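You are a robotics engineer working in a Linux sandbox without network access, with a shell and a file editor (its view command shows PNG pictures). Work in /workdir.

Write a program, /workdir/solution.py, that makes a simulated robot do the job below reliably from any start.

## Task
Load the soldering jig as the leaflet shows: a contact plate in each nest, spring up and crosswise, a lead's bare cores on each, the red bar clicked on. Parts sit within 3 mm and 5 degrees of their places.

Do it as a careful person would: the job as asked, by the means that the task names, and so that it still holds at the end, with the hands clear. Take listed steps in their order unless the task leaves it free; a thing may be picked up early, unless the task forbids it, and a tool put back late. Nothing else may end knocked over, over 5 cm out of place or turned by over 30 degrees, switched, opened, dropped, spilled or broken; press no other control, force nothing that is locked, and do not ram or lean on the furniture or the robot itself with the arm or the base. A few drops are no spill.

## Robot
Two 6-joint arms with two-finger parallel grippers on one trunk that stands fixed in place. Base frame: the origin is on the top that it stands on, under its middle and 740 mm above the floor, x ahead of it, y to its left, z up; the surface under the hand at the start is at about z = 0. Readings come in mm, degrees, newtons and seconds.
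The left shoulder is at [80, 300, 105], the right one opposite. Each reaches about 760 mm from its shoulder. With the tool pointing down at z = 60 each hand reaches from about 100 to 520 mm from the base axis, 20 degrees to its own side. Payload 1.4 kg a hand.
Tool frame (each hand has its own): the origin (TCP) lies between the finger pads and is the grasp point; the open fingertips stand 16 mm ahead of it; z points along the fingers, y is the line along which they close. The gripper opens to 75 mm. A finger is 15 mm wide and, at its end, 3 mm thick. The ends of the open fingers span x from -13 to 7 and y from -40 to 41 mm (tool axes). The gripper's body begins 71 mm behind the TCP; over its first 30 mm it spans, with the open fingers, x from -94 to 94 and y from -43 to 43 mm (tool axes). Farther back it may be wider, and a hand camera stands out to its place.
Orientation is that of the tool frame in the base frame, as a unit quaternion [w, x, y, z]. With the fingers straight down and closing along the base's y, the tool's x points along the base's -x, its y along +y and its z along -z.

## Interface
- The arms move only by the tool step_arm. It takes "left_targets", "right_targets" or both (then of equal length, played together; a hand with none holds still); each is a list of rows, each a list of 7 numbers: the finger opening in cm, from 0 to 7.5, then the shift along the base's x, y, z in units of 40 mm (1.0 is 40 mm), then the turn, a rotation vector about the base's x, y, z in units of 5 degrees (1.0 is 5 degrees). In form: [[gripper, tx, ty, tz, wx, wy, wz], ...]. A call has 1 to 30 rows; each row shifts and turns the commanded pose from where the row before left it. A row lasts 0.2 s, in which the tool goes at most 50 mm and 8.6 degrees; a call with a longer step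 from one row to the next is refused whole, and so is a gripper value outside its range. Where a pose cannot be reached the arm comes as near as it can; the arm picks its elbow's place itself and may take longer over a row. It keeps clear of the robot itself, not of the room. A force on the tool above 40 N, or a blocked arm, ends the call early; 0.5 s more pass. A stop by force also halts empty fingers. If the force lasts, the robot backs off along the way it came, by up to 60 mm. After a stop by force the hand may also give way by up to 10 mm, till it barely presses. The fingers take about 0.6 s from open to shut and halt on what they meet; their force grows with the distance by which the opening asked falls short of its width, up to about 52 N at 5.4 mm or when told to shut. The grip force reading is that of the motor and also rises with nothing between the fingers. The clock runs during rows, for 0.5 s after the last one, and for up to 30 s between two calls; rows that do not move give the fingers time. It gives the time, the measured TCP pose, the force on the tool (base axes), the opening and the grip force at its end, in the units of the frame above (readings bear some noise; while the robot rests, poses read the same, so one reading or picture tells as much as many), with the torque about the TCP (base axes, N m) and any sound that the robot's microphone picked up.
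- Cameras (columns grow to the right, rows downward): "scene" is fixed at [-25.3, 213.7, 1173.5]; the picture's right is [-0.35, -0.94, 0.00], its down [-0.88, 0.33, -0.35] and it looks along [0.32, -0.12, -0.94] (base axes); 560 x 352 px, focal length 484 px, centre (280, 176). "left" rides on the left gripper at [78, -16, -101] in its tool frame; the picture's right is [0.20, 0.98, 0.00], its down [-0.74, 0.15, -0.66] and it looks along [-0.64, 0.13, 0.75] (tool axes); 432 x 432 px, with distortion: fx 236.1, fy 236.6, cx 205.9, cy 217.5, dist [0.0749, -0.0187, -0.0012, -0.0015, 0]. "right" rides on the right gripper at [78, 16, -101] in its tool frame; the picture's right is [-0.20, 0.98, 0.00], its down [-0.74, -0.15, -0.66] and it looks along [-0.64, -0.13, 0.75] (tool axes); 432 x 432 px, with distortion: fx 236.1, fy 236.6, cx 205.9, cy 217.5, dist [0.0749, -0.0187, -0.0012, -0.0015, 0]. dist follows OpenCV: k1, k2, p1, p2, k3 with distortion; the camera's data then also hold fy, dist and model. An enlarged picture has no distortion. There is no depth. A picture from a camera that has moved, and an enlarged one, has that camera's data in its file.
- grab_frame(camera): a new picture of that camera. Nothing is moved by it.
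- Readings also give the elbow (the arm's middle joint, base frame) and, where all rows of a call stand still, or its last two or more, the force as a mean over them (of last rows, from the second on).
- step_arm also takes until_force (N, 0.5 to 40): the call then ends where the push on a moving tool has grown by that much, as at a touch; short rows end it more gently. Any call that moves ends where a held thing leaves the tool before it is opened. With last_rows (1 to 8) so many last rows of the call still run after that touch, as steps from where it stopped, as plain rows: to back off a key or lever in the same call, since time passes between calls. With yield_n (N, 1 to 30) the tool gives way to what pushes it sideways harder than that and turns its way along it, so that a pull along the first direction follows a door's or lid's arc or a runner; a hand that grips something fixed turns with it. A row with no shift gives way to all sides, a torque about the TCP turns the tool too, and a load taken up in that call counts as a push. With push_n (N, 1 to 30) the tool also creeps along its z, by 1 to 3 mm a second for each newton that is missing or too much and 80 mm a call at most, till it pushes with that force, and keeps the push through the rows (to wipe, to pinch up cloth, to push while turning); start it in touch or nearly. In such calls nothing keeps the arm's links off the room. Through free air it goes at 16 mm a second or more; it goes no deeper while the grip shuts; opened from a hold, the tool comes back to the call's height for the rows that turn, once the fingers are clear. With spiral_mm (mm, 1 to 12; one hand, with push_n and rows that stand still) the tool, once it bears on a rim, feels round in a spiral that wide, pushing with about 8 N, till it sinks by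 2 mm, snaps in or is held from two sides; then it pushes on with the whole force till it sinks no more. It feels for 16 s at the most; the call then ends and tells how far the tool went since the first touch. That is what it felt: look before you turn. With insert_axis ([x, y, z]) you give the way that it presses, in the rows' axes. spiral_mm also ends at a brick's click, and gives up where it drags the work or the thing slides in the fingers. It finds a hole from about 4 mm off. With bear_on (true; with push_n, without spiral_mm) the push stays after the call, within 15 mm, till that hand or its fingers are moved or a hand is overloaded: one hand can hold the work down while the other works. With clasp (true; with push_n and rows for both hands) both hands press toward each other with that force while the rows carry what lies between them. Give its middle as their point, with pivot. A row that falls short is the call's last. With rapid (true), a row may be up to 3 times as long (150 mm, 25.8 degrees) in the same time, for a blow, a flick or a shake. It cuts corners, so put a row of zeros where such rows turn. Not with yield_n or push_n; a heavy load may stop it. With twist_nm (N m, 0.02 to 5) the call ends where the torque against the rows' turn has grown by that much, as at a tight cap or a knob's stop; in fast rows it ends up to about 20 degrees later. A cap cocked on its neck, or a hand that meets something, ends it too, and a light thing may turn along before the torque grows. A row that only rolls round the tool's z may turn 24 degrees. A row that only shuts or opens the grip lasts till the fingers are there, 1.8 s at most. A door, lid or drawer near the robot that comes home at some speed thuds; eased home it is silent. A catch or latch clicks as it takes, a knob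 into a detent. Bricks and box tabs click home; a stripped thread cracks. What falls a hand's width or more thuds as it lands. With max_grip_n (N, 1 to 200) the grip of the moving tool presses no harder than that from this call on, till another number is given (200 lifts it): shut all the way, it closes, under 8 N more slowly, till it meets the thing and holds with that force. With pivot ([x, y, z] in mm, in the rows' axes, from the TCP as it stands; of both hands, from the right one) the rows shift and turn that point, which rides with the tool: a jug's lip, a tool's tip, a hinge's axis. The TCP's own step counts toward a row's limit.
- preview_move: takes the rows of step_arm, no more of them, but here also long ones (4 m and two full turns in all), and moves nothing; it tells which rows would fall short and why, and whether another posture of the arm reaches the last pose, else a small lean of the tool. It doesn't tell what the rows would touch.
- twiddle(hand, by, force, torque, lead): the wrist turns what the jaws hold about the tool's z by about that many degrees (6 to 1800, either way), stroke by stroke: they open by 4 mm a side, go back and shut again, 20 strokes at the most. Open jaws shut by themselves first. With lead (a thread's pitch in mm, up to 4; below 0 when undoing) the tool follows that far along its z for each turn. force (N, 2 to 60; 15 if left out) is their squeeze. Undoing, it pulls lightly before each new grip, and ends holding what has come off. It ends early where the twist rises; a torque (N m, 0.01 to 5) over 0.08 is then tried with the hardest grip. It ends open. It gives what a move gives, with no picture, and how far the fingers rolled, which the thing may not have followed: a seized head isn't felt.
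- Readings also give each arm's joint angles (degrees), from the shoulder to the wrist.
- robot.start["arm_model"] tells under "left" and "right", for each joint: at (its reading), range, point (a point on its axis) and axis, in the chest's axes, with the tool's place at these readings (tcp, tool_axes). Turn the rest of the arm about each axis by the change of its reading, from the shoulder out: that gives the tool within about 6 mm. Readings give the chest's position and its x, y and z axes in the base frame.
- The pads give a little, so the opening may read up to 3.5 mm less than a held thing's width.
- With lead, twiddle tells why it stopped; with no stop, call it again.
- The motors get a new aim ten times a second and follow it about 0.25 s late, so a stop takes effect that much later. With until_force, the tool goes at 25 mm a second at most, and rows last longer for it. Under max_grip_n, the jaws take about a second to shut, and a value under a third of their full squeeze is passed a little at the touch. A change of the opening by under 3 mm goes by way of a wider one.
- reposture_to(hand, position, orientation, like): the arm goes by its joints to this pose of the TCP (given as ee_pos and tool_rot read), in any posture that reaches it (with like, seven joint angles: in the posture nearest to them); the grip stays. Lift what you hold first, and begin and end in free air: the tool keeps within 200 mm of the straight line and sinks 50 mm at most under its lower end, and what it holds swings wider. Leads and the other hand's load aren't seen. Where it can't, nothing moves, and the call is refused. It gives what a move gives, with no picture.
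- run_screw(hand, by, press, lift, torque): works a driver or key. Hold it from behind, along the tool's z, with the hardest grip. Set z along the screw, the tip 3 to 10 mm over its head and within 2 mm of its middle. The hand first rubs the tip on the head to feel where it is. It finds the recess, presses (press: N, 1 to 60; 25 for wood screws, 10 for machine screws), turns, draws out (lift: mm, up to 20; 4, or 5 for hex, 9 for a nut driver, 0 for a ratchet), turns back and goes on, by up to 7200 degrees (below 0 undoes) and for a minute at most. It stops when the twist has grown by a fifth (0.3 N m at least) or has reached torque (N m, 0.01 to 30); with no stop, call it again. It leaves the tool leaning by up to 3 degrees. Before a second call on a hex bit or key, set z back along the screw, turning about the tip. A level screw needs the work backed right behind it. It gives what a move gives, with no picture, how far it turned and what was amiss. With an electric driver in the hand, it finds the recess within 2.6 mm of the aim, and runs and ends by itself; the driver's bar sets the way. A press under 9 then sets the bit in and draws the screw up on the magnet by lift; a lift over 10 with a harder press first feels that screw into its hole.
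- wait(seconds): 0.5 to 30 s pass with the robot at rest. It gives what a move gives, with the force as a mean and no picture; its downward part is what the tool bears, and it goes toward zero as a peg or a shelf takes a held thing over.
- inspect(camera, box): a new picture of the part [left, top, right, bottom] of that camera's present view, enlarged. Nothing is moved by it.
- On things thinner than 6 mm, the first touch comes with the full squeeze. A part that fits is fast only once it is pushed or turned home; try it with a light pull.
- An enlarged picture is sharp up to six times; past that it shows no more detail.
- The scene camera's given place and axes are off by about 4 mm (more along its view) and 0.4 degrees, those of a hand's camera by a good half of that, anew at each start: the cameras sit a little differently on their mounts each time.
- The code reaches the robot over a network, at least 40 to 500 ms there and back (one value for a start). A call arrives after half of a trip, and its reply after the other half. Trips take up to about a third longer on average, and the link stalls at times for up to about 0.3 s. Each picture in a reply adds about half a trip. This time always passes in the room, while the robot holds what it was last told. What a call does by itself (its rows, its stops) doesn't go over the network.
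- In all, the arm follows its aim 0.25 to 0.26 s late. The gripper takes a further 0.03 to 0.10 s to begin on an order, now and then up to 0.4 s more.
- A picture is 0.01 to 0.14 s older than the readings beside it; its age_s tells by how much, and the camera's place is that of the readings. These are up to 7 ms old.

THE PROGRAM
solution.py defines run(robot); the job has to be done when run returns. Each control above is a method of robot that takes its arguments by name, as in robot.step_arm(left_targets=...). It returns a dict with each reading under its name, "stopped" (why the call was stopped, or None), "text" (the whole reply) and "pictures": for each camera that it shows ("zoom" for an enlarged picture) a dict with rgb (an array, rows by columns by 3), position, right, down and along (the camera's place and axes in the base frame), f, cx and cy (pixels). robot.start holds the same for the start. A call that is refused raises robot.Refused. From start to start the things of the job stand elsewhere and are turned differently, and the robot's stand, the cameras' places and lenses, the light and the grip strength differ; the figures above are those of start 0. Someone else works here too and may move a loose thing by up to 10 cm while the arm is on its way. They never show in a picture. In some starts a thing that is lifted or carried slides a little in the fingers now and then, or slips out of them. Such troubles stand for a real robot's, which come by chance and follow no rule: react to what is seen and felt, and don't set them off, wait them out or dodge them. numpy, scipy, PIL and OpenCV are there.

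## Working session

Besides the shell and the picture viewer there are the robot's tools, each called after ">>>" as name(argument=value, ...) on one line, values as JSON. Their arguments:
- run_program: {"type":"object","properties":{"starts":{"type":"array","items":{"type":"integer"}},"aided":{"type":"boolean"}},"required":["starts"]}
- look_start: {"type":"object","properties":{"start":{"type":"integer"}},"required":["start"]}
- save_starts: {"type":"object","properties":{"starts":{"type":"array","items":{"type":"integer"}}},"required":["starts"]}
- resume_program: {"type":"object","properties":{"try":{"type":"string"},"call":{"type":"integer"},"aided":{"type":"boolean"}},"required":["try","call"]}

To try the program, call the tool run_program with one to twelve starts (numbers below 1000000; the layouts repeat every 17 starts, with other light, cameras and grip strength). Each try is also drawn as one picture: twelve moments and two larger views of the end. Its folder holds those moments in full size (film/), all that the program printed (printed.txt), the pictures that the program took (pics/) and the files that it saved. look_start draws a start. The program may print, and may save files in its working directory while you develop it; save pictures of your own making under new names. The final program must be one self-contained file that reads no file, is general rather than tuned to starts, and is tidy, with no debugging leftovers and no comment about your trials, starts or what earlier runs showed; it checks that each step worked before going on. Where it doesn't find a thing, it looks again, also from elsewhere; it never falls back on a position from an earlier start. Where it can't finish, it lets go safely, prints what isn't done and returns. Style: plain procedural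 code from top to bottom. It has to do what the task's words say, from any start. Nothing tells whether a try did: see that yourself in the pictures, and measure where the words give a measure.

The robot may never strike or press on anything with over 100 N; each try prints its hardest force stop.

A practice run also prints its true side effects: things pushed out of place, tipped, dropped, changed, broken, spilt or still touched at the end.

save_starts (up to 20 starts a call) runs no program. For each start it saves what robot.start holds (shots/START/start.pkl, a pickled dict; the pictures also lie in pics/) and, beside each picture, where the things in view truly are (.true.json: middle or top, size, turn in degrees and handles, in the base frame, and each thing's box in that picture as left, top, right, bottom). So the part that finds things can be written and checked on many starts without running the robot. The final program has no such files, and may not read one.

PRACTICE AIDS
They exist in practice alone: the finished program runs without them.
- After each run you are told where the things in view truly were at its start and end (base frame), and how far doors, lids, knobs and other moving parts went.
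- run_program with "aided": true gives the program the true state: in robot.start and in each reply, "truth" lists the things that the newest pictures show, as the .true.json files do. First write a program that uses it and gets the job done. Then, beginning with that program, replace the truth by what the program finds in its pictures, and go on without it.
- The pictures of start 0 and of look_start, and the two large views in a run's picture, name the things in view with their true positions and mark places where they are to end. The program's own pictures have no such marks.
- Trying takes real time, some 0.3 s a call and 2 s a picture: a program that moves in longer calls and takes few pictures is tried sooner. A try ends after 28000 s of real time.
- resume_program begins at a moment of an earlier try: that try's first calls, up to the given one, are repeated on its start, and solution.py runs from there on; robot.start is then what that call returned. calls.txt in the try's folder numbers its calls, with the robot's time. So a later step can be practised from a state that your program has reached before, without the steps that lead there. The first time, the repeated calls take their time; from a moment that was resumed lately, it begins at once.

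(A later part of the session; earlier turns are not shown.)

View /workdir/tmp/m.png

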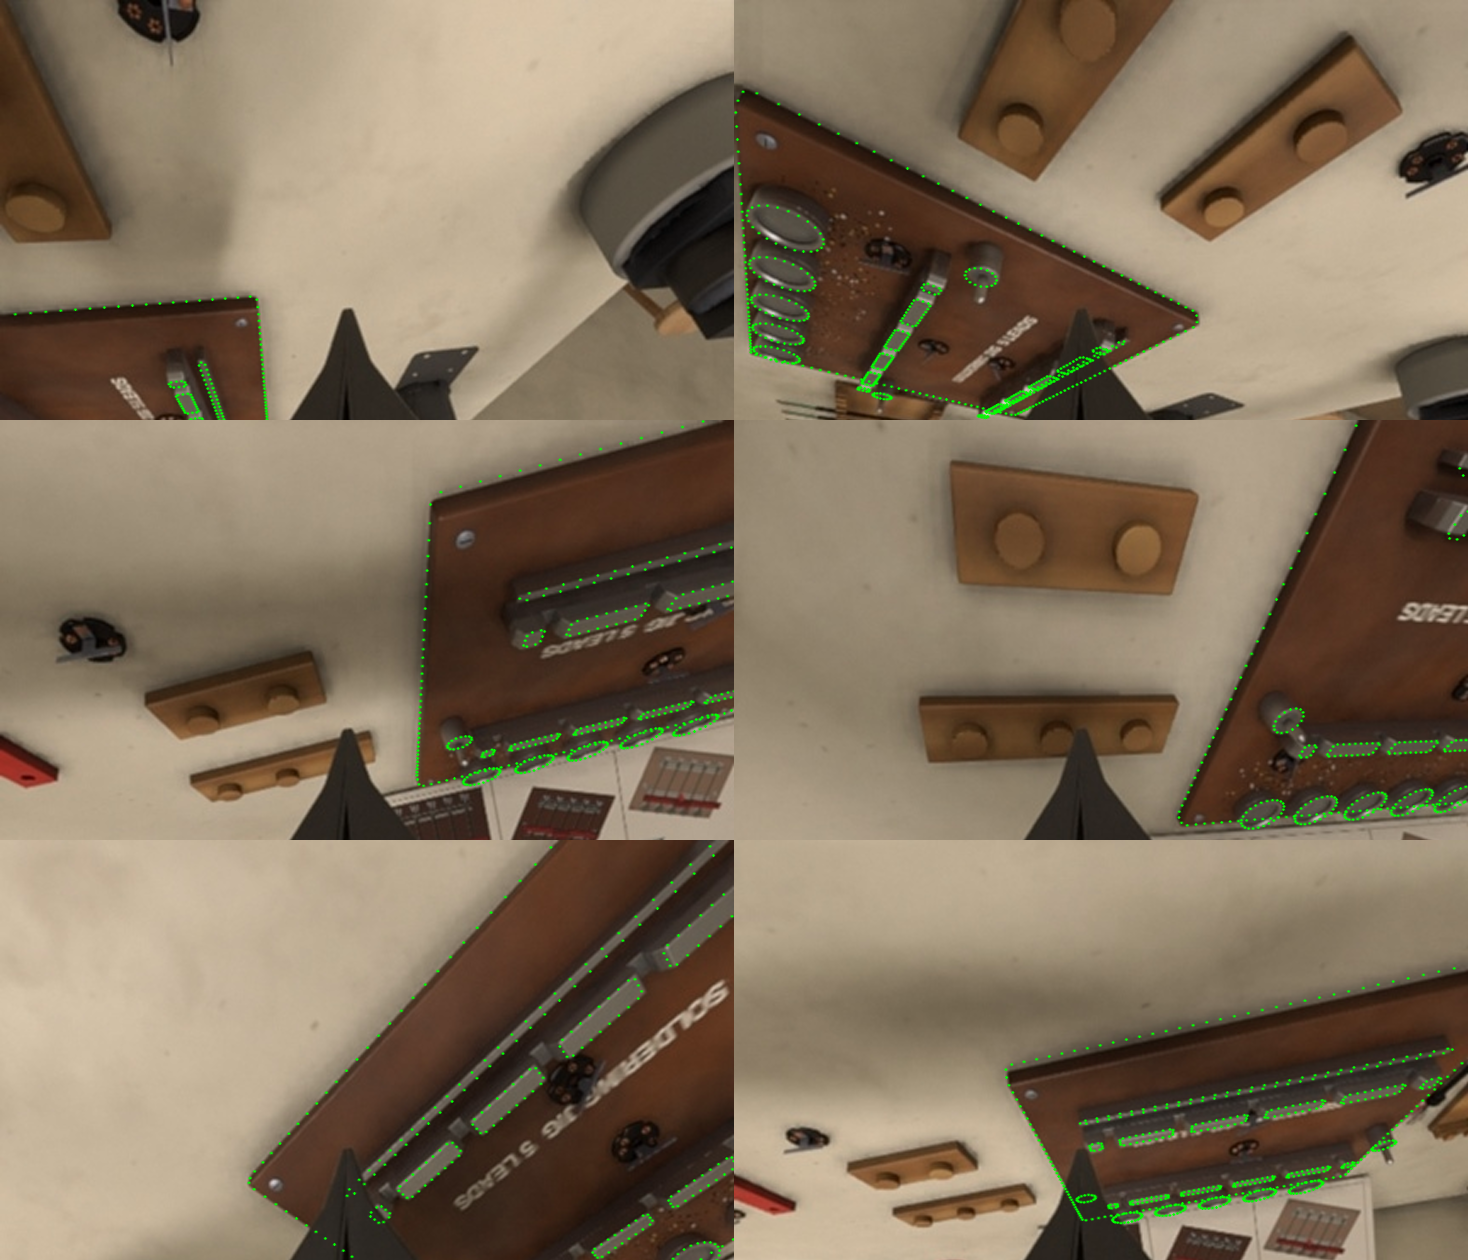

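```bash
cd /workdir; ls; wc -l src/*.py dev/*.py
```

```text
dev
pics
runs
shots
solution.py
src
start0
tmp
   275 src/p1_base.py
    64 src/p2_view.py
   173 src/p3_fit.py
   104 src/p4_shapes.py
   123 src/p5_move.py
   207 src/p6_find.py
   111 src/p7_parts.py
   116 src/p8_kinds.py
   148 src/p9_handle.py
    61 src/pa_main.py
     5 dev/build.py
   106 dev/geo.py
    11 dev/mont.py
    89 dev/off.py
    43 dev/rec.py
    10 dev/see.py
  1382 dev/sol.py
    16 dev/t_bar.py
    18 dev/t_cal.py
    17 dev/t_creep.py
    12 dev/t_job.py
    26 dev/t_survey.py
    48 dev/xlib.py
  3165 total
```

```bash
cd /workdir; cat src/p1_base.py src/p2_view.py
```

```text
"""Load the soldering jig: five contact plates, five leads, then the red clamp bar.

Lengths are in mm, angles in degrees, poses are 4 x 4 matrices. All places are given in the
jig's frame: the origin on the table under its middle, x toward the nests, z up. The hand
cameras measure everything against the jig, which also corrects the arms' own readings.
"""
import itertools
from types import SimpleNamespace

import cv2
import numpy as np
from scipy import fft
from scipy.ndimage import gaussian_filter1d
from scipy.spatial.transform import Rotation

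# The jig.
BASE_HALF, BASE_TOP = (142.5, 155.0), 12.0
LANES = (-100.0, -50.0, 0.0, 50.0, 100.0)
NEST_X, NEST_RADIUS, NEST_TOP, NEST_FLOOR = 118.3, 17.3, 26.1, 22.0
COMB_X, COMB_TOP = (42.7, -83.8), 36.3
RAIL_X, RAIL_TOP = -100.8, 25.3
POST_X, POST_Y, POST_TOP, PIN_TOP = 21.8, 134.1, 31.7, 50.0

# The hand. A finger's sections are: z, its two ends in x, its thickness (tool frame).
TIP_Z, WIDE_OPEN = 16.0, 75.0
FINGER = np.array([(16, -4.8, 5.9, 2.6), (0, -18.5, 7.7, 4), (-15, -28, 8.8, 6),
                   (-36, -42, 10.3, 13.2), (-62, -60, 12, 24)])
TUCKED = np.array([0.0, -3, 105, 70, 90, 0])                 # joints with the hand drawn in
FRICTION = np.array([0.32, 0.84, 0.54, 0.30, 0.31, 0.30])   # how far each joint trails its aim
PICTURE = 432
HOVER = 28.0                                                # the hand's height for a last look

# The part of the table that is mapped, and the size of a map's cell.
MAP_RANGE, CELL = ((-440, 400), (-760, 760)), 2.0
TABLE_EDGE, BOARD_TOP = -685.0, 18.0

RANDOM = np.random.default_rng(0)


# ---------------------------------------------------------------------------------------------
# Geometry

def pose(shift=(0, 0, 0), turn=(0, 0, 0)):
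    """Pose, or array of poses, from a shift and a rotation vector."""
    shift, turn = np.broadcast_arrays(np.asarray(shift, float), np.asarray(turn, float))
    result = np.zeros(shift.shape[:-1] + (4, 4))
    rotation = Rotation.from_rotvec(np.radians(turn).reshape(-1, 3)).as_matrix()
    result[..., :3, :3] = rotation.reshape(shift.shape[:-1] + (3, 3))
    result[..., :3, 3] = shift
    result[..., 3, 3] = 1
    return result


def frame(axes, origin):
    """Pose from its three axes and its origin."""
    result = pose(origin)
    result[:3, :3] = Rotation.from_matrix(np.transpose(axes)).as_matrix()
    return result


def inverse(T):
    return np.linalg.inv(T)


def carry(T, points):
    """Points of a pose's own frame in the outer frame."""
    return np.asarray(points, float) @ np.swapaxes(T[..., :3, :3], -1, -2) + T[..., None, :3, 3]


def difference(T, start):
    """Shift and rotation vector, in outer axes, that lead from start to T."""
    rotation = T[..., :3, :3] @ np.swapaxes(start[..., :3, :3], -1, -2)
    turn = Rotation.from_matrix(rotation.reshape(-1, 3, 3)).as_rotvec(degrees=True)
    shift = T[..., :3, 3] - start[..., :3, 3]
    return np.concatenate([shift, turn.reshape(shift.shape)], -1)


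def nudged(T, change):
    """The pose shifted, and turned about its own origin, in outer axes."""
    change = np.asarray(change, float)
    result = pose(turn=change[..., 3:]) @ T
    result[..., :3, 3] = T[..., :3, 3] + change[..., :3]
    return result


def raised(T, height):
    return pose((0, 0, height)) @ T


def unit(vector):
    return vector / np.linalg.norm(vector, axis=-1, keepdims=True)


def yaw_of(T):
    return np.degrees(np.arctan2(T[..., 1, 0], T[..., 0, 0]))


def tilt_of(T):
    return np.degrees(np.arccos(np.clip(T[..., 2, 2], -1, 1)))


def wrapped(angle):
    return (angle + 180) % 360 - 180


def hand_pose(point, yaw=0.0, pitch=0.0):
    """Tool pose, fingers down. Its camera looks along yaw; pitch leans the fingers that way."""
    return pose(point, (0, 0, yaw)) @ pose(turn=(0, 180 - pitch, 0))


# ---------------------------------------------------------------------------------------------
# The arms

# What makes the true pose differ from the readings, and how large each part may be:
# the arm's place beside the jig, joint offsets, the hand's seat, sag, and play in the joints.
ERROR_SIZE = np.array([14, 10, 4, 0.3, 0.6, 2.5] + [0.01, 0.7, 1.0, 2.5, 1.5, 3.5]
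                      + [1.5, 1.5, 1.5, 0.25, 0.25, 0.5] + [0.01, 0.3, 0.4, 0.5, 0.5, 0.01]
                      + [0.04, 0.03, 0.03, 0.03, 0.04, 0.04])
ERROR_MEAN = np.array([0, 0, 0, 0, -0.4] + [0.0] * 19 + [0.07, 0, 0, 0.02, 0.03, 0.02])


def new_arm(robot, side):
    """Everything known about one arm: its chain of joints, its state and its corrections."""
    start = robot.start
    model = start["arm_model"][side]
    joints = [i for i, axis in enumerate(model["axis"]) if any(axis)]
    chest = frame(start["chest axes"], start["chest position"])
    axes = unit(np.array(model["axis"])[joints]) @ chest[:3, :3].T
    points = carry(chest, np.array(model["point"])[joints])
    screws = np.zeros((6, 4, 4))
    screws[:, :3, :3] = np.cross(np.eye(3), axes[:, None])
    screws[:, :3, 3] = np.cross(points, axes)
    zero = np.array(model["at"])[joints]
    arm = SimpleNamespace(
        robot=robot, side=side, outward=1 if side == "left" else -1, joints=joints, axes=axes,
        points=points, screws=screws, zero=zero, limits=np.array(model["range"])[joints].T,
        tool=chest @ frame(model["tool_axes"], model["tcp"]), base=pose((-350, 0, 0)),
        fix=np.eye(4), errors=ERROR_MEAN.copy(), doubt=np.eye(len(ERROR_SIZE)), sightings=[],
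        q=zero, slack=np.zeros(6), trim=np.zeros(6),
        opening=WIDE_OPEN, held=None)
    take_readings(arm, start)
    arm.aim, arm.aim_q = arm.read, arm.q
    lens = start["pictures"][side]
    arm.lens, arm.mount = lens, inverse(arm.read) @ camera_pose(lens)
    arm.camera = arm.mount
    return arm


def camera_pose(picture):
    return frame([picture["right"], picture["down"], picture["along"]], picture["position"])


def chain(arm, q):
    """Tool pose in the robot's frame as the motors see it, with the joints' axes and places."""
    angles = np.radians(q - arm.zero)[..., None, None]
    T = np.broadcast_to(np.eye(4), np.shape(q)[:-1] + (4, 4))
    axes, points = [], []
    for j, screw in enumerate(arm.screws):
        axes.append(T[..., :3, :3] @ arm.axes[j])
        points.append(T[..., :3, :3] @ arm.points[j] + T[..., :3, 3])
        angle = angles[..., j, :, :]
        T = T @ (np.eye(4) + np.sin(angle) * screw + (1 - np.cos(angle)) * (screw @ screw))
    return T @ arm.tool, np.stack(axes, -2), np.stack(points, -2)


def true_chain(arm, q, slack=0.0, errors=None):
    """Like chain, but where the tool truly is, in the jig's frame."""
    errors = arm.errors if errors is None else errors
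    place, offset, seat, sag, play = np.split(errors, 5, -1)
    T, axes, points = chain(arm, q)
    hand = T[..., :3, 3] - 44 * T[..., :3, 0] - 100 * T[..., :3, 2]
    load = np.zeros(np.shape(q))
    for mass, beyond in ((points[..., 2, :], 2), (points[..., 3, :], 3), (hand, 5)):
        lever = np.cross(mass[..., None, :] - points, (0, 0, -1))
        load[..., :beyond] += (lever * axes).sum(-1)[..., :beyond] / 300
    T, axes, points = chain(arm, q + offset + sag * load + play * slack)
    base = arm.fix @ arm.base @ pose(place[..., :3], place[..., 3:])
    return (base @ T @ pose(seat[..., :3], seat[..., 3:]),
            axes @ np.swapaxes(base[..., :3, :3], -1, -2), carry(base, points))


def tool_pose(arm):
    return true_chain(arm, arm.q, arm.slack)[0]


def solve(arm, target, q=None, model=true_chain, rounds=9):
    """Joint angles for tool poses, and whether each pose is in reach with room to spare."""
    if q is None:
        local = inverse(arm.base) @ target
        wrist = carry(local, [(-44, 0, -166)])[..., 0, :] - arm.points[0]
        bearing = np.degrees(np.arctan2(wrist[..., 1], wrist[..., 0]))
        roll = wrapped(np.degrees(np.arctan2(-local[..., 0, 1], local[..., 1, 1])) - bearing)
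        q = np.tile([0.0, 20, 85, 65, 90, 0], target.shape[:-2] + (1,))
        q[..., 0], q[..., 5] = bearing * np.sign(arm.axes[0, 2]), roll * np.sign(arm.axes[5, 2])
    for _ in range(rounds):
        T, axes, points = model(arm, q)
        miss = difference(target, T)
        motion = np.concatenate([np.radians(np.cross(axes, T[..., None, :3, 3] - points)), axes], -1)
        normal = motion @ np.swapaxes(motion, -1, -2) + 1e-4 * np.eye(6)
        step = np.linalg.solve(normal, motion @ miss[..., None])[..., 0]
        q = q + step / np.maximum(1, np.abs(step).max(-1, keepdims=True) / 25)
    return q, (np.abs(miss).max(-1) < 0.5) & (spare(arm, q) > 2.5)


def spare(arm, q):
    """How far the joints are from the nearest end of their ranges."""
    return np.minimum(q - arm.limits[0], arm.limits[1] - q).min(-1)


def take_readings(arm, reply):
    w, x, y, z = reply[arm.side + "_tool_rot"]
    arm.read = pose(reply[arm.side + "_ee_pos"],
                    Rotation.from_quat([x, y, z, w]).as_rotvec(degrees=True))
    coarse = np.array(reply[arm.side + "_joint angles"])[arm.joints]
    q = solve(arm, arm.read, coarse, chain, 2)[0]
    arm.slack = np.clip(arm.slack - (q - arm.q) / 0.2, -1, 1)
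    arm.q, arm.width = q, reply[arm.side + "_width"]
    arm.force = np.array(reply[arm.side + "_force"])


def send(arm, path, opening=None, **options):
    """Command a list of joint vectors, one a row or more. Returns the reply and whether all ran."""
    arm.opening = arm.opening if opening is None else opening
    aims, last = [], arm.aim_q
    for q in path:
        between = chain(arm, np.linspace(last, q, 9))[0]
        steps = difference(between[1:], between[:-1])
        size = np.maximum(np.linalg.norm(steps[:, :3], axis=1) / 42,
                          np.linalg.norm(steps[:, 3:], axis=1) / 7.6).max() * 8
        aims += list(np.linspace(last, q, int(size) + 2)[1:])
        last = q
    for first in range(0, len(aims), 30):
        poses = np.concatenate([[arm.aim], chain(arm, np.array(aims[first:first + 30]))[0]])
        steps = difference(poses[1:], poses[:-1]) / (40, 40, 40, 5, 5, 5)
        rows = [[float(arm.opening) / 10] + step.tolist() for step in steps]
        reply = arm.robot.step_arm(**{arm.side + "_targets": rows}, **options)
        take_readings(arm, reply)
        if reply["stopped"] or any("out of reach" in key for key in reply):
            arm.aim, arm.aim_q, arm.trim = arm.read, arm.q, np.zeros(6)
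            return reply, False
        arm.aim, arm.aim_q = poses[-1], aims[first:first + 30][-1]
    return reply, True


def tremor(q, rows=8, size=1.6):
    """A dying tremor about q. It shakes the joints free of their friction, so they settle on q."""
    swing = FRICTION * (1, 1, -1, 1, 1, 1) * RANDOM.choice((-1, 1))
    return [q + swing * (-1) ** k * part for k, part in enumerate(np.linspace(size, 0.6, rows))] + [q]


def leading(arm, path):
    """Aims that run ahead of a path of joint vectors by what the joints trail."""
    steps = np.diff([arm.q] + list(path), axis=0)
    return list(path + FRICTION * np.tanh(steps / 0.15) + arm.trim)


def glide(arm, target, step=15.0, settle=True, opening=None):
    """Move the tool along a straight line. Returns whether it got there."""
    here = tool_pose(arm)
    change = difference(target, here)
    count = int(max(np.linalg.norm(change[:3]) / step, np.linalg.norm(change[3:]) / 6)) + 1
    line = nudged(here, np.linspace(0, 1, count + 1)[1:, None] * change)
    path = solve(arm, line, np.tile(arm.q, (count, 1)))[0]
    if spare(arm, path).min() < 0.5:
        return False
    aims = leading(arm, path) + (tremor(path[-1] + arm.trim) if settle else [])
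    done = send(arm, aims, opening)[1]
    if done and settle:
        arm.trim = np.clip(arm.trim + 0.25 * (path[-1] - arm.q), -1.5, 1.5)
    return done


def set_fingers(arm, opening, **options):
    """Open or shut the fingers where the hand stands."""
    return send(arm, [arm.aim_q] * (2 + int(abs(opening - arm.width) / 25)), opening, **options)[0]


# ---------------------------------------------------------------------------------------------
# Pictures

def finger_corners(width, grow=0.0):
    """Corners of both fingers' sections in the tool frame: finger, section, corner, xyz."""
    return np.array([[[(x, side * (width / 2 + y), z + grow) for x in (back - grow, front + grow)
                       for y in (-grow, thick + grow)] for z, back, front, thick in FINGER]
                     for side in (-1, 1)])


def to_pixels(view, points):
    """Pixel coordinates of points given in the camera's frame."""
    depth = np.maximum(points[..., 2:], 5)
    return points[..., :2] / depth * view.f + view.centre


def project(view, points):
    return to_pixels(view, carry(inverse(view.pose), points))


def look(arm, point=None, zoom=1.0):
    """Take a picture with the hand's camera, enlarged about a point if one is given."""
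    half = PICTURE / 2 / zoom
    centre = np.full(2, PICTURE / 2)
    if point is not None:
        x, y, z = carry(inverse(tool_pose(arm) @ arm.camera), [point])[0]
        ray = np.array([x, y]) / max(z, 5)
        ray *= 1 + arm.lens.get("dist", [0])[0] * min(ray @ ray, 1)
        centre = np.clip(ray * arm.lens["f"] + (arm.lens["cx"], arm.lens["cy"]), half, PICTURE - half)
    box = [int(round(edge)) for edge in (*(centre - half), *(centre + half))]
    for _ in range(3):
        picture = arm.robot.inspect(camera=arm.side, box=box)["pictures"]["zoom"]
        if np.abs(difference(camera_pose(picture), arm.read @ arm.mount)).max() < 4:
            break
        take_readings(arm, arm.robot.wait(seconds=0.5))
    view = SimpleNamespace(
        arm=arm, rgb=picture["rgb"], f=picture["f"], width=arm.width, slack=arm.slack,
        centre=np.array([picture["cx"], picture["cy"]]) - 0.5, maps={}, q=arm.q)
    place_view(view)
    return view


def place_view(view):
    """Set a view's camera pose from what is known of its arm, and mask out the hand."""
    arm = view.arm
    view.pose = true_chain(arm, view.q, view.slack)[0] @ arm.camera
    view.free = np.ones(view.rgb.shape[:2], np.uint8)
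    pieces = [finger[k:k + 2].reshape(-1, 3) for finger in finger_corners(view.width, 1.0)
              for k in range(len(FINGER) - 1)]
    pieces.append(np.array(list(itertools.product((-90, 4), (-70, 70), (-63, -130)))))
    for piece in pieces:
        corners = to_pixels(view, carry(inverse(arm.camera), piece))
        cv2.fillConvexPoly(view.free, cv2.convexHull(np.rint(corners).astype(np.int32)), 0)


def sample(image, pixels, outside=0.0):
    """Image values at an array of pixel coordinates."""
    flat = np.clip(pixels, -99, 9999).reshape(-1, 2).astype(np.float32)
    padded = np.concatenate([flat, np.zeros((-len(flat) % 1024, 2), np.float32)]).reshape(-1, 1024, 2)
    values = cv2.remap(image.astype(np.float32, copy=False), padded, None, cv2.INTER_LINEAR,
                       borderMode=cv2.BORDER_CONSTANT, borderValue=outside)
    return values.reshape((-1,) + image.shape[2:])[:len(flat)].reshape(pixels.shape[:-1] + image.shape[2:])
```

```bash
cd /workdir; cat src/p3_fit.py src/p4_shapes.py
```

```text
# ---------------------------------------------------------------------------------------------
# Fitting a known shape to pictures
#
# A shape is a function of the camera's place that lists the edges seen from there. A row holds
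# a point, the edge's direction, and a mix of log colours that is higher on the edge's left.

BLUE, RED, COPPER, CRIMSON, ANY = np.array([(0, 0, 1), (1, 0, 0), (1, 0, -1), (1, -1, 0), (0, 0, 0)])


def line(start, end, spacing, colour):
    start, end = np.array(start, float), np.array(end, float)
    count = int(np.linalg.norm(end - start) / spacing) + 1
    points = start + (np.arange(count)[:, None] + 0.5) / count * (end - start)
    return np.hstack([points, np.tile(np.r_[unit(end - start), colour], (count, 1))])


def ring(centre, radius, count, colour):
    """A level circle, with the colour higher inside when seen from above."""
    angles = np.arange(count) * 2 * np.pi / count
    outward = np.c_[np.cos(angles), np.sin(angles), 0 * angles]
    return np.hstack([centre + radius * outward, np.cross((0, 0, 1), outward),
                      np.tile(colour, (count, 1))])


def rectangle(x0, x1, y0, y1, z, spacing, colour):
    corners = [(x0, y0, z), (x1, y0, z), (x1, y1, z), (x0, y1, z)]
    return np.vstack([line(corners[k - 1], corners[k], spacing, colour) for k in range(4)])


def box_outline(eye, low, high, spacing, colour):
    """The outline of a box as seen from eye, with the colour higher inside."""
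    ends = np.array([low, high], float)
    facing, edges = np.array([eye < ends[0], eye > ends[1]]), [np.zeros((0, 9))]
    for k, a, b in itertools.product(range(3), (0, 1), (0, 1)):
        i, j = (k + 1) % 3, (k + 2) % 3
        if facing[a, i] != facing[b, j]:
            corners = ends.copy()
            corners[:, i], corners[:, j] = ends[a, i], ends[b, j]
            if np.cross(corners[1] - corners[0], ends.mean(0) - corners[0]) @ (eye - corners[0]) < 0:
                corners = corners[::-1]
            edges.append(line(*corners, spacing, colour))
    return np.vstack(edges)


def rod_outline(eye, start, end, radii, spacing, colour):
    """The two sides of a round rod as seen from eye, with the colour higher inside."""
    start, end = np.array(start, float), np.array(end, float)
    left = unit(np.cross(eye - start, end - start))
    first, last = np.broadcast_to(radii, 2)
    return np.vstack([line(start - first * left, end - last * left, spacing, colour),
                      line(end + last * left, start + first * left, spacing, colour)])


def unhidden(edges, eye, low, high):
    """The edges that a box does not hide from eye."""
    rays = eye - edges[:, :3] + 1e-9
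    crossings = np.sort([(low - edges[:, :3]) / rays, (high - edges[:, :3]) / rays], axis=0)
    return edges[np.maximum(crossings[0].max(1), 0.003) > crossings[1].min(1)]


def log_colours(view, blur):
    """The picture's log colours, blurred by about so many pixels."""
    level = int(round(2 * np.log2(blur)))
    if level not in view.maps:
        view.maps[level] = cv2.GaussianBlur(np.log(view.rgb.astype(np.float32) + 12), (0, 0),
                                            2 ** (level / 2))
    return view.maps[level]


def profiles(view, shape, T, spread, bins, grain):
    """Edge strength in bins across each visible edge, and how far a nudge of T moves the edge.

    The bins span the spread of the pose, but are no finer than grain (mm) or a pixel allows.
    """
    rows = shape(carry(inverse(T), [view.pose[:3, 3]])[0])
    points = carry(T, rows[:, :3])
    local = carry(inverse(view.pose), points)
    pixels = to_pixels(view, local)
    seen = (sample(view.free, pixels) > 0.99) & (local[:, 2] > 30)
    if seen.sum() < 4:
        return np.zeros((0, 2 * bins + 1)), np.zeros((0, 6))
    rows, points, local, pixels = rows[seen], points[seen], local[seen], pixels[seen]
    along = unit(project(view, points + 0.1 * rows[:, 3:6] @ T[:3, :3].T) - pixels + 1e-9)
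    left = along[:, ::-1] * (1, -1)
    slope = np.c_[left, -(left * local[:, :2]).sum(1) / local[:, 2]] * view.f / local[:, 2:]
    slope = slope @ view.pose[:3, :3].T
    motion = np.hstack([slope, np.radians(np.cross(points - T[:3, 3], slope))])
    reach = 2.5 * np.sqrt(np.percentile(((motion @ spread) * motion).sum(1), 75))
    width = max(0.8, reach / bins, grain * view.f / np.median(local[:, 2]))
    places = pixels[:, None] + left[:, None] * width * np.arange(-bins - 0.5, bins + 1)[:, None]
    steps = np.diff(sample(log_colours(view, width), places), axis=1)
    colour = rows[:, None, 6:]
    strength = np.where(colour.any(-1), (steps * colour).sum(-1), np.abs(steps).max(-1))
    free = sample(view.free, places) > 0.99
    return strength * (free[:, 1:] & free[:, :-1]), motion / width


def gather(views, *arguments):
    return [np.vstack(part) for part in zip(*[profiles(view, *arguments) for view in views])]


def search(views, shape, T, spread, grain):
    """Coarse fit: draw poses about T and close in on those whose edges find most support."""
    bins = 24
    for blurs in ((2.5, 2, 1.5, 1), (2, 1.5, 1)):
        strength, motion = gather(views, shape, T, spread, bins, grain)
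        if not len(strength):
            break
        mean = np.zeros(6)
        for blur in blurs:
            support = gaussian_filter1d(np.clip(strength, 0, 0.12), blur, axis=1)
            support[:, [0, -1]] = 0.01
            draws = RANDOM.multivariate_normal(mean, spread, 1200)
            hits = np.clip(np.rint(draws @ motion.T).astype(int) + bins, 0, 2 * bins)
            best = draws[np.argsort(-support[np.arange(len(support)), hits].sum(1))[:36]]
            mean, spread = best.mean(0), 1.3 * np.cov(best.T)
        T, spread = nudged(T, mean), 1.5 * spread
    return T


def refine(views, shape, T, spread, grain, expected=None):
    """Fine fit from T, held near the expected pose by its spread.

    Gives the pose, what the pictures tell of it (an inverse covariance), the count of edges
    in view, and the share of them that were found.
    """
    expected, bins = T if expected is None else expected, 4
    stiffness = np.linalg.inv(spread)
    for coarse in (2.5, 1.6, 1, 1):
        strength, motion = gather(views, shape, T, 0 * spread, bins, grain * coarse)
        before, middle, after = strength[:, :-2], strength[:, 1:-1], strength[:, 2:]
        peaks = (middle > before) & (middle >= after) & (middle > 0.025)
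        worth = peaks * np.clip(middle, 0, 0.3) * np.exp(-(np.arange(1 - bins, bins) / 3.5) ** 2)
        pick = np.arange(len(worth)), worth.argmax(1)
        bend = np.minimum(before - 2 * middle + after, -1e-6)[pick]
        offsets = pick[1] + 1 - bins + 0.5 * (before - after)[pick] / bend
        found = peaks[pick]
        offsets, drift, change = offsets * found, difference(T, expected), np.zeros(6)
        for tolerance in (1.5, 1, 0.7, 0.7, 0.7):
            weights = found / (1 + ((offsets - motion @ change) / tolerance) ** 2) ** 2
            told = motion.T @ (motion * weights[:, None])
            change = np.linalg.solve(told + stiffness, motion.T @ (weights * offsets) - stiffness @ drift)
        T = nudged(T, change)
    return SimpleNamespace(pose=T, told=told, edges=len(weights), found=weights,
                           share=weights.sum() / max(len(weights), 1))


def fit(views, shape, T, spread, grain, tries=1):
    """The best of the fine fits from T itself and from some coarse fits."""
    starts = [T] + [search(views, shape, T, spread, grain) for _ in range(tries)]
    return max((refine(views, shape, start, spread, grain, T) for start in starts), key=merit)


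def best_guess(views, shape, guesses, spread, grain, keep=4):
    """The best fine fit from among many guesses at the pose."""
    def support(T):
        strength = gather(views, shape, T, 0 * spread, 1, 2.5 * grain)[0]
        return (np.clip(strength.max(1), 0, 0.15) - 0.03).sum() / (len(strength) + 1) ** 0.5

    return max((refine(views, shape, T, spread, grain) for T in sorted(guesses, key=support)[-keep:]),
               key=merit)


def merit(result):
    return (result.share - 0.15) * result.edges ** 0.5


def spread_of(shift, turn, axes=np.eye(4)):
    """Covariance of a pose from the sizes of its errors along and about the axes of a pose."""
    sizes = np.kron(np.eye(2), axes[:3, :3]) * np.r_[np.broadcast_to(shift, 3), np.broadcast_to(turn, 3)]
    return sizes @ sizes.T


# ---------------------------------------------------------------------------------------------
# Shapes

def comb_teeth():
    """Corners x0, x1, y0, y1 of the tops of the combs' teeth."""
    ends = [-115] + [lane + side for lane in LANES for side in (-6.5, 6.5)] + [115]
    return [(x - 5, x + 5, y0, y1) for x in COMB_X for y0, y1 in zip(ends[::2], ends[1::2])]


JIG_EDGES = np.vstack(
    [rectangle(RAIL_X - 2, RAIL_X + 2, -118, 118, RAIL_TOP, 8, BLUE)]
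    + [rectangle(*tooth, COMB_TOP, 5, BLUE) for tooth in comb_teeth()]
    + [ring((NEST_X, lane, NEST_TOP), NEST_RADIUS, 24, BLUE) for lane in LANES]
    + [ring((POST_X, y, POST_TOP), 9, 16, BLUE) for y in (-POST_Y, POST_Y)])


def jig_shape(eye):
    base = box_outline(eye, (-BASE_HALF[0], -BASE_HALF[1], 0.5), (*BASE_HALF, BASE_TOP), 8, -BLUE)
    return np.vstack([base, JIG_EDGES])


def fingertip_shape(eye):
    """Outline of the ends of the wide open fingers, in the tool frame."""
    edges = []
    for side in (-1, 1):
        corners = ([(front, thick, z) for z, _, front, thick in FINGER[2::-1]]
                   + [(FINGER[0, 2], 0, TIP_Z)] + [(back, 0, z) for z, back, _, _ in FINGER[:3]])
        corners = (np.array(corners) + (0, WIDE_OPEN / 2 + 0.4, 0)) * (1, side, 1)
        edges += [line(a, b, np.linalg.norm(b - a) / 7.5, -side * RED)
                  for a, b in zip(corners, corners[1:])]
    return np.vstack(edges)


# A plate: the origin is under its disc, the spring stands along y, its foot points to -x.
DISC_RADIUS, DISC_TOP = 13.45, 2.7
SPRING_X = -3.0
CROSSBAR = np.array([(SPRING_X - 0.4, -14.15, 10.5), (SPRING_X + 0.4, 14.15, 13.9)])
STEM = np.array([(SPRING_X - 0.4, -2.6, 3.3), (SPRING_X + 0.4, 2.6, 10.5)])
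NOTCHES = np.array([180, 102, 19, -52, -126])
RIVETS = ((-8.5, 0), (1.2, 8.45), (6.7, 5.2), (4.9, -7), (-4.65, -7.1))


def disc_shape(eye, notched=False):
    """The outline of a plate's black disc."""
    edges = ring((0, 0, 0), DISC_RADIUS, 60, -RED)
    if notched:
        angles = np.degrees(np.arctan2(edges[:, 1], edges[:, 0]))
        apart = np.abs(wrapped(angles[:, None] - NOTCHES)).min(1)
        edges[apart < 4, :2] *= 0.87
        edges = edges[(apart < 4) | (apart > 13)]
    from_below = eye[2] < DISC_TOP / 2
    wall_seen = ((eye - edges[:, :3])[:, :2] * edges[:, :2]).sum(1) > 0
    edges[:, 2] = np.where(wall_seen == from_below, DISC_TOP - 0.1, 0.1)
    edges[:, 3:6] *= -1 if from_below else 1
    return edges


def plate_shape(eye):
    spring = np.vstack([box_outline(eye, *CROSSBAR, 2.5, ANY)]
                       + [line((SPRING_X, y, 4.5), (SPRING_X, y, 9), 2, ANY) for y in STEM[:, 1]])
    if eye[2] < DISC_TOP / 2:
        return np.vstack([disc_shape(eye, True), unhidden(spring, eye, (-12, -12, 0), (12, 12, DISC_TOP))]
                         + [ring((x, y, 0), 2.25, 8, -COPPER) for x, y in RIVETS])
    face = np.vstack([disc_shape(eye, True), line((-4, -2.6, 3.25), (-10, -2.6, 3.25), 1.5, -BLUE),
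                      line((-10, 2.6, 3.25), (-4, 2.6, 3.25), 1.5, -BLUE)]
                     + [ring((x, y, 3.3), 2.15, 8, COPPER) for x, y in RIVETS])
    return np.vstack([spring, unhidden(unhidden(face, eye, *CROSSBAR), eye, *STEM)])


# A lead: the origin is the middle of its grommet, x runs to the bare cores, the red one at +y.
CABLE_RADIUS, GROMMET_RADIUS, GROMMET_FACE, SHEATH_END, CORES_END = 2.8, 6.25, 3.8, 166.9, 204.0


def lead_shape(eye):
    edges = [rod_outline(eye, (x0, 0, 0), (x1, 0, 0), radii, spacing, -RED)
             for x0, x1, radii, spacing in (
                 (-6.8, -3.9, (4.25, GROMMET_RADIUS), 0.7), (-3, -1.2, GROMMET_RADIUS, 1),
                 (1.2, 3.4, GROMMET_RADIUS, 1.2), (6.5, 8.5, 3.5, 1.5), (11, SHEATH_END - 2, CABLE_RADIUS, 5))]
    left = unit(np.cross(eye - (GROMMET_FACE, 0, 0), (1, 0, 0)))
    back = np.cross(left, (1, 0, 0)) * np.sign(eye[0] - GROMMET_FACE)
    for side, angles in ((1, np.linspace(0.8, 0.25, 4)), (-1, np.linspace(0.25, 0.8, 4))):
        arc = GROMMET_RADIUS * (np.outer(np.cos(angles), side * left) + np.outer(np.sin(angles), back))
        edges += [line(a, b, 9, -RED) for a, b in itertools.pairwise(arc + (GROMMET_FACE, 0, 0))]
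    edges += [rod_outline(eye, start, end, 0.95, spacing, colour) for start, end, spacing, colour in (
        ((-9.5, 2.85, -0.85), (-18, 6.2, -2), 1.8, CRIMSON), ((-9.5, -2.6, -0.45), (-18, -5.4, -1.4), 1.8, -CRIMSON),
        ((180, 2.4, -0.4), (CORES_END, 4.7, -0.4), 4, CRIMSON), ((180, -2.4, -0.4), (CORES_END, -4.7, -0.4), 4, -CRIMSON))]
    for x, y, forward, colour in ((SHEATH_END, 1.9, -1, CRIMSON), (SHEATH_END, -1.9, -1, -CRIMSON),
                                  (CORES_END, 0, 1, -RED), (CORES_END, -4.7, 1, -CRIMSON)):
        across = forward * 0.6 * unit(np.cross(eye - (x, y, 0), (1, 0, 0)))
        edges.append(line((x, y, 0) - across, (x, y, 0) + across, 0.5, colour))
    return np.vstack(edges)


# The bar: the origin is under its middle, x runs along it.
BEAM = np.array([(-146, -10.9, 0), (146, 10.9, 9.9)])
HANDLE = np.array([(-29.4, -7, 9.9), (29.4, 7, 27.6)])


def bar_shape(eye):
    beam = np.vstack([box_outline(eye, *BEAM, 6, CRIMSON)]
                     + [ring((x, 0, BEAM[1, 2]), 3.8, 12, -RED) for x in (-POST_Y, POST_Y)])
    return np.vstack([unhidden(beam, eye, *HANDLE), box_outline(eye, *HANDLE, 2.5, ANY)])
```

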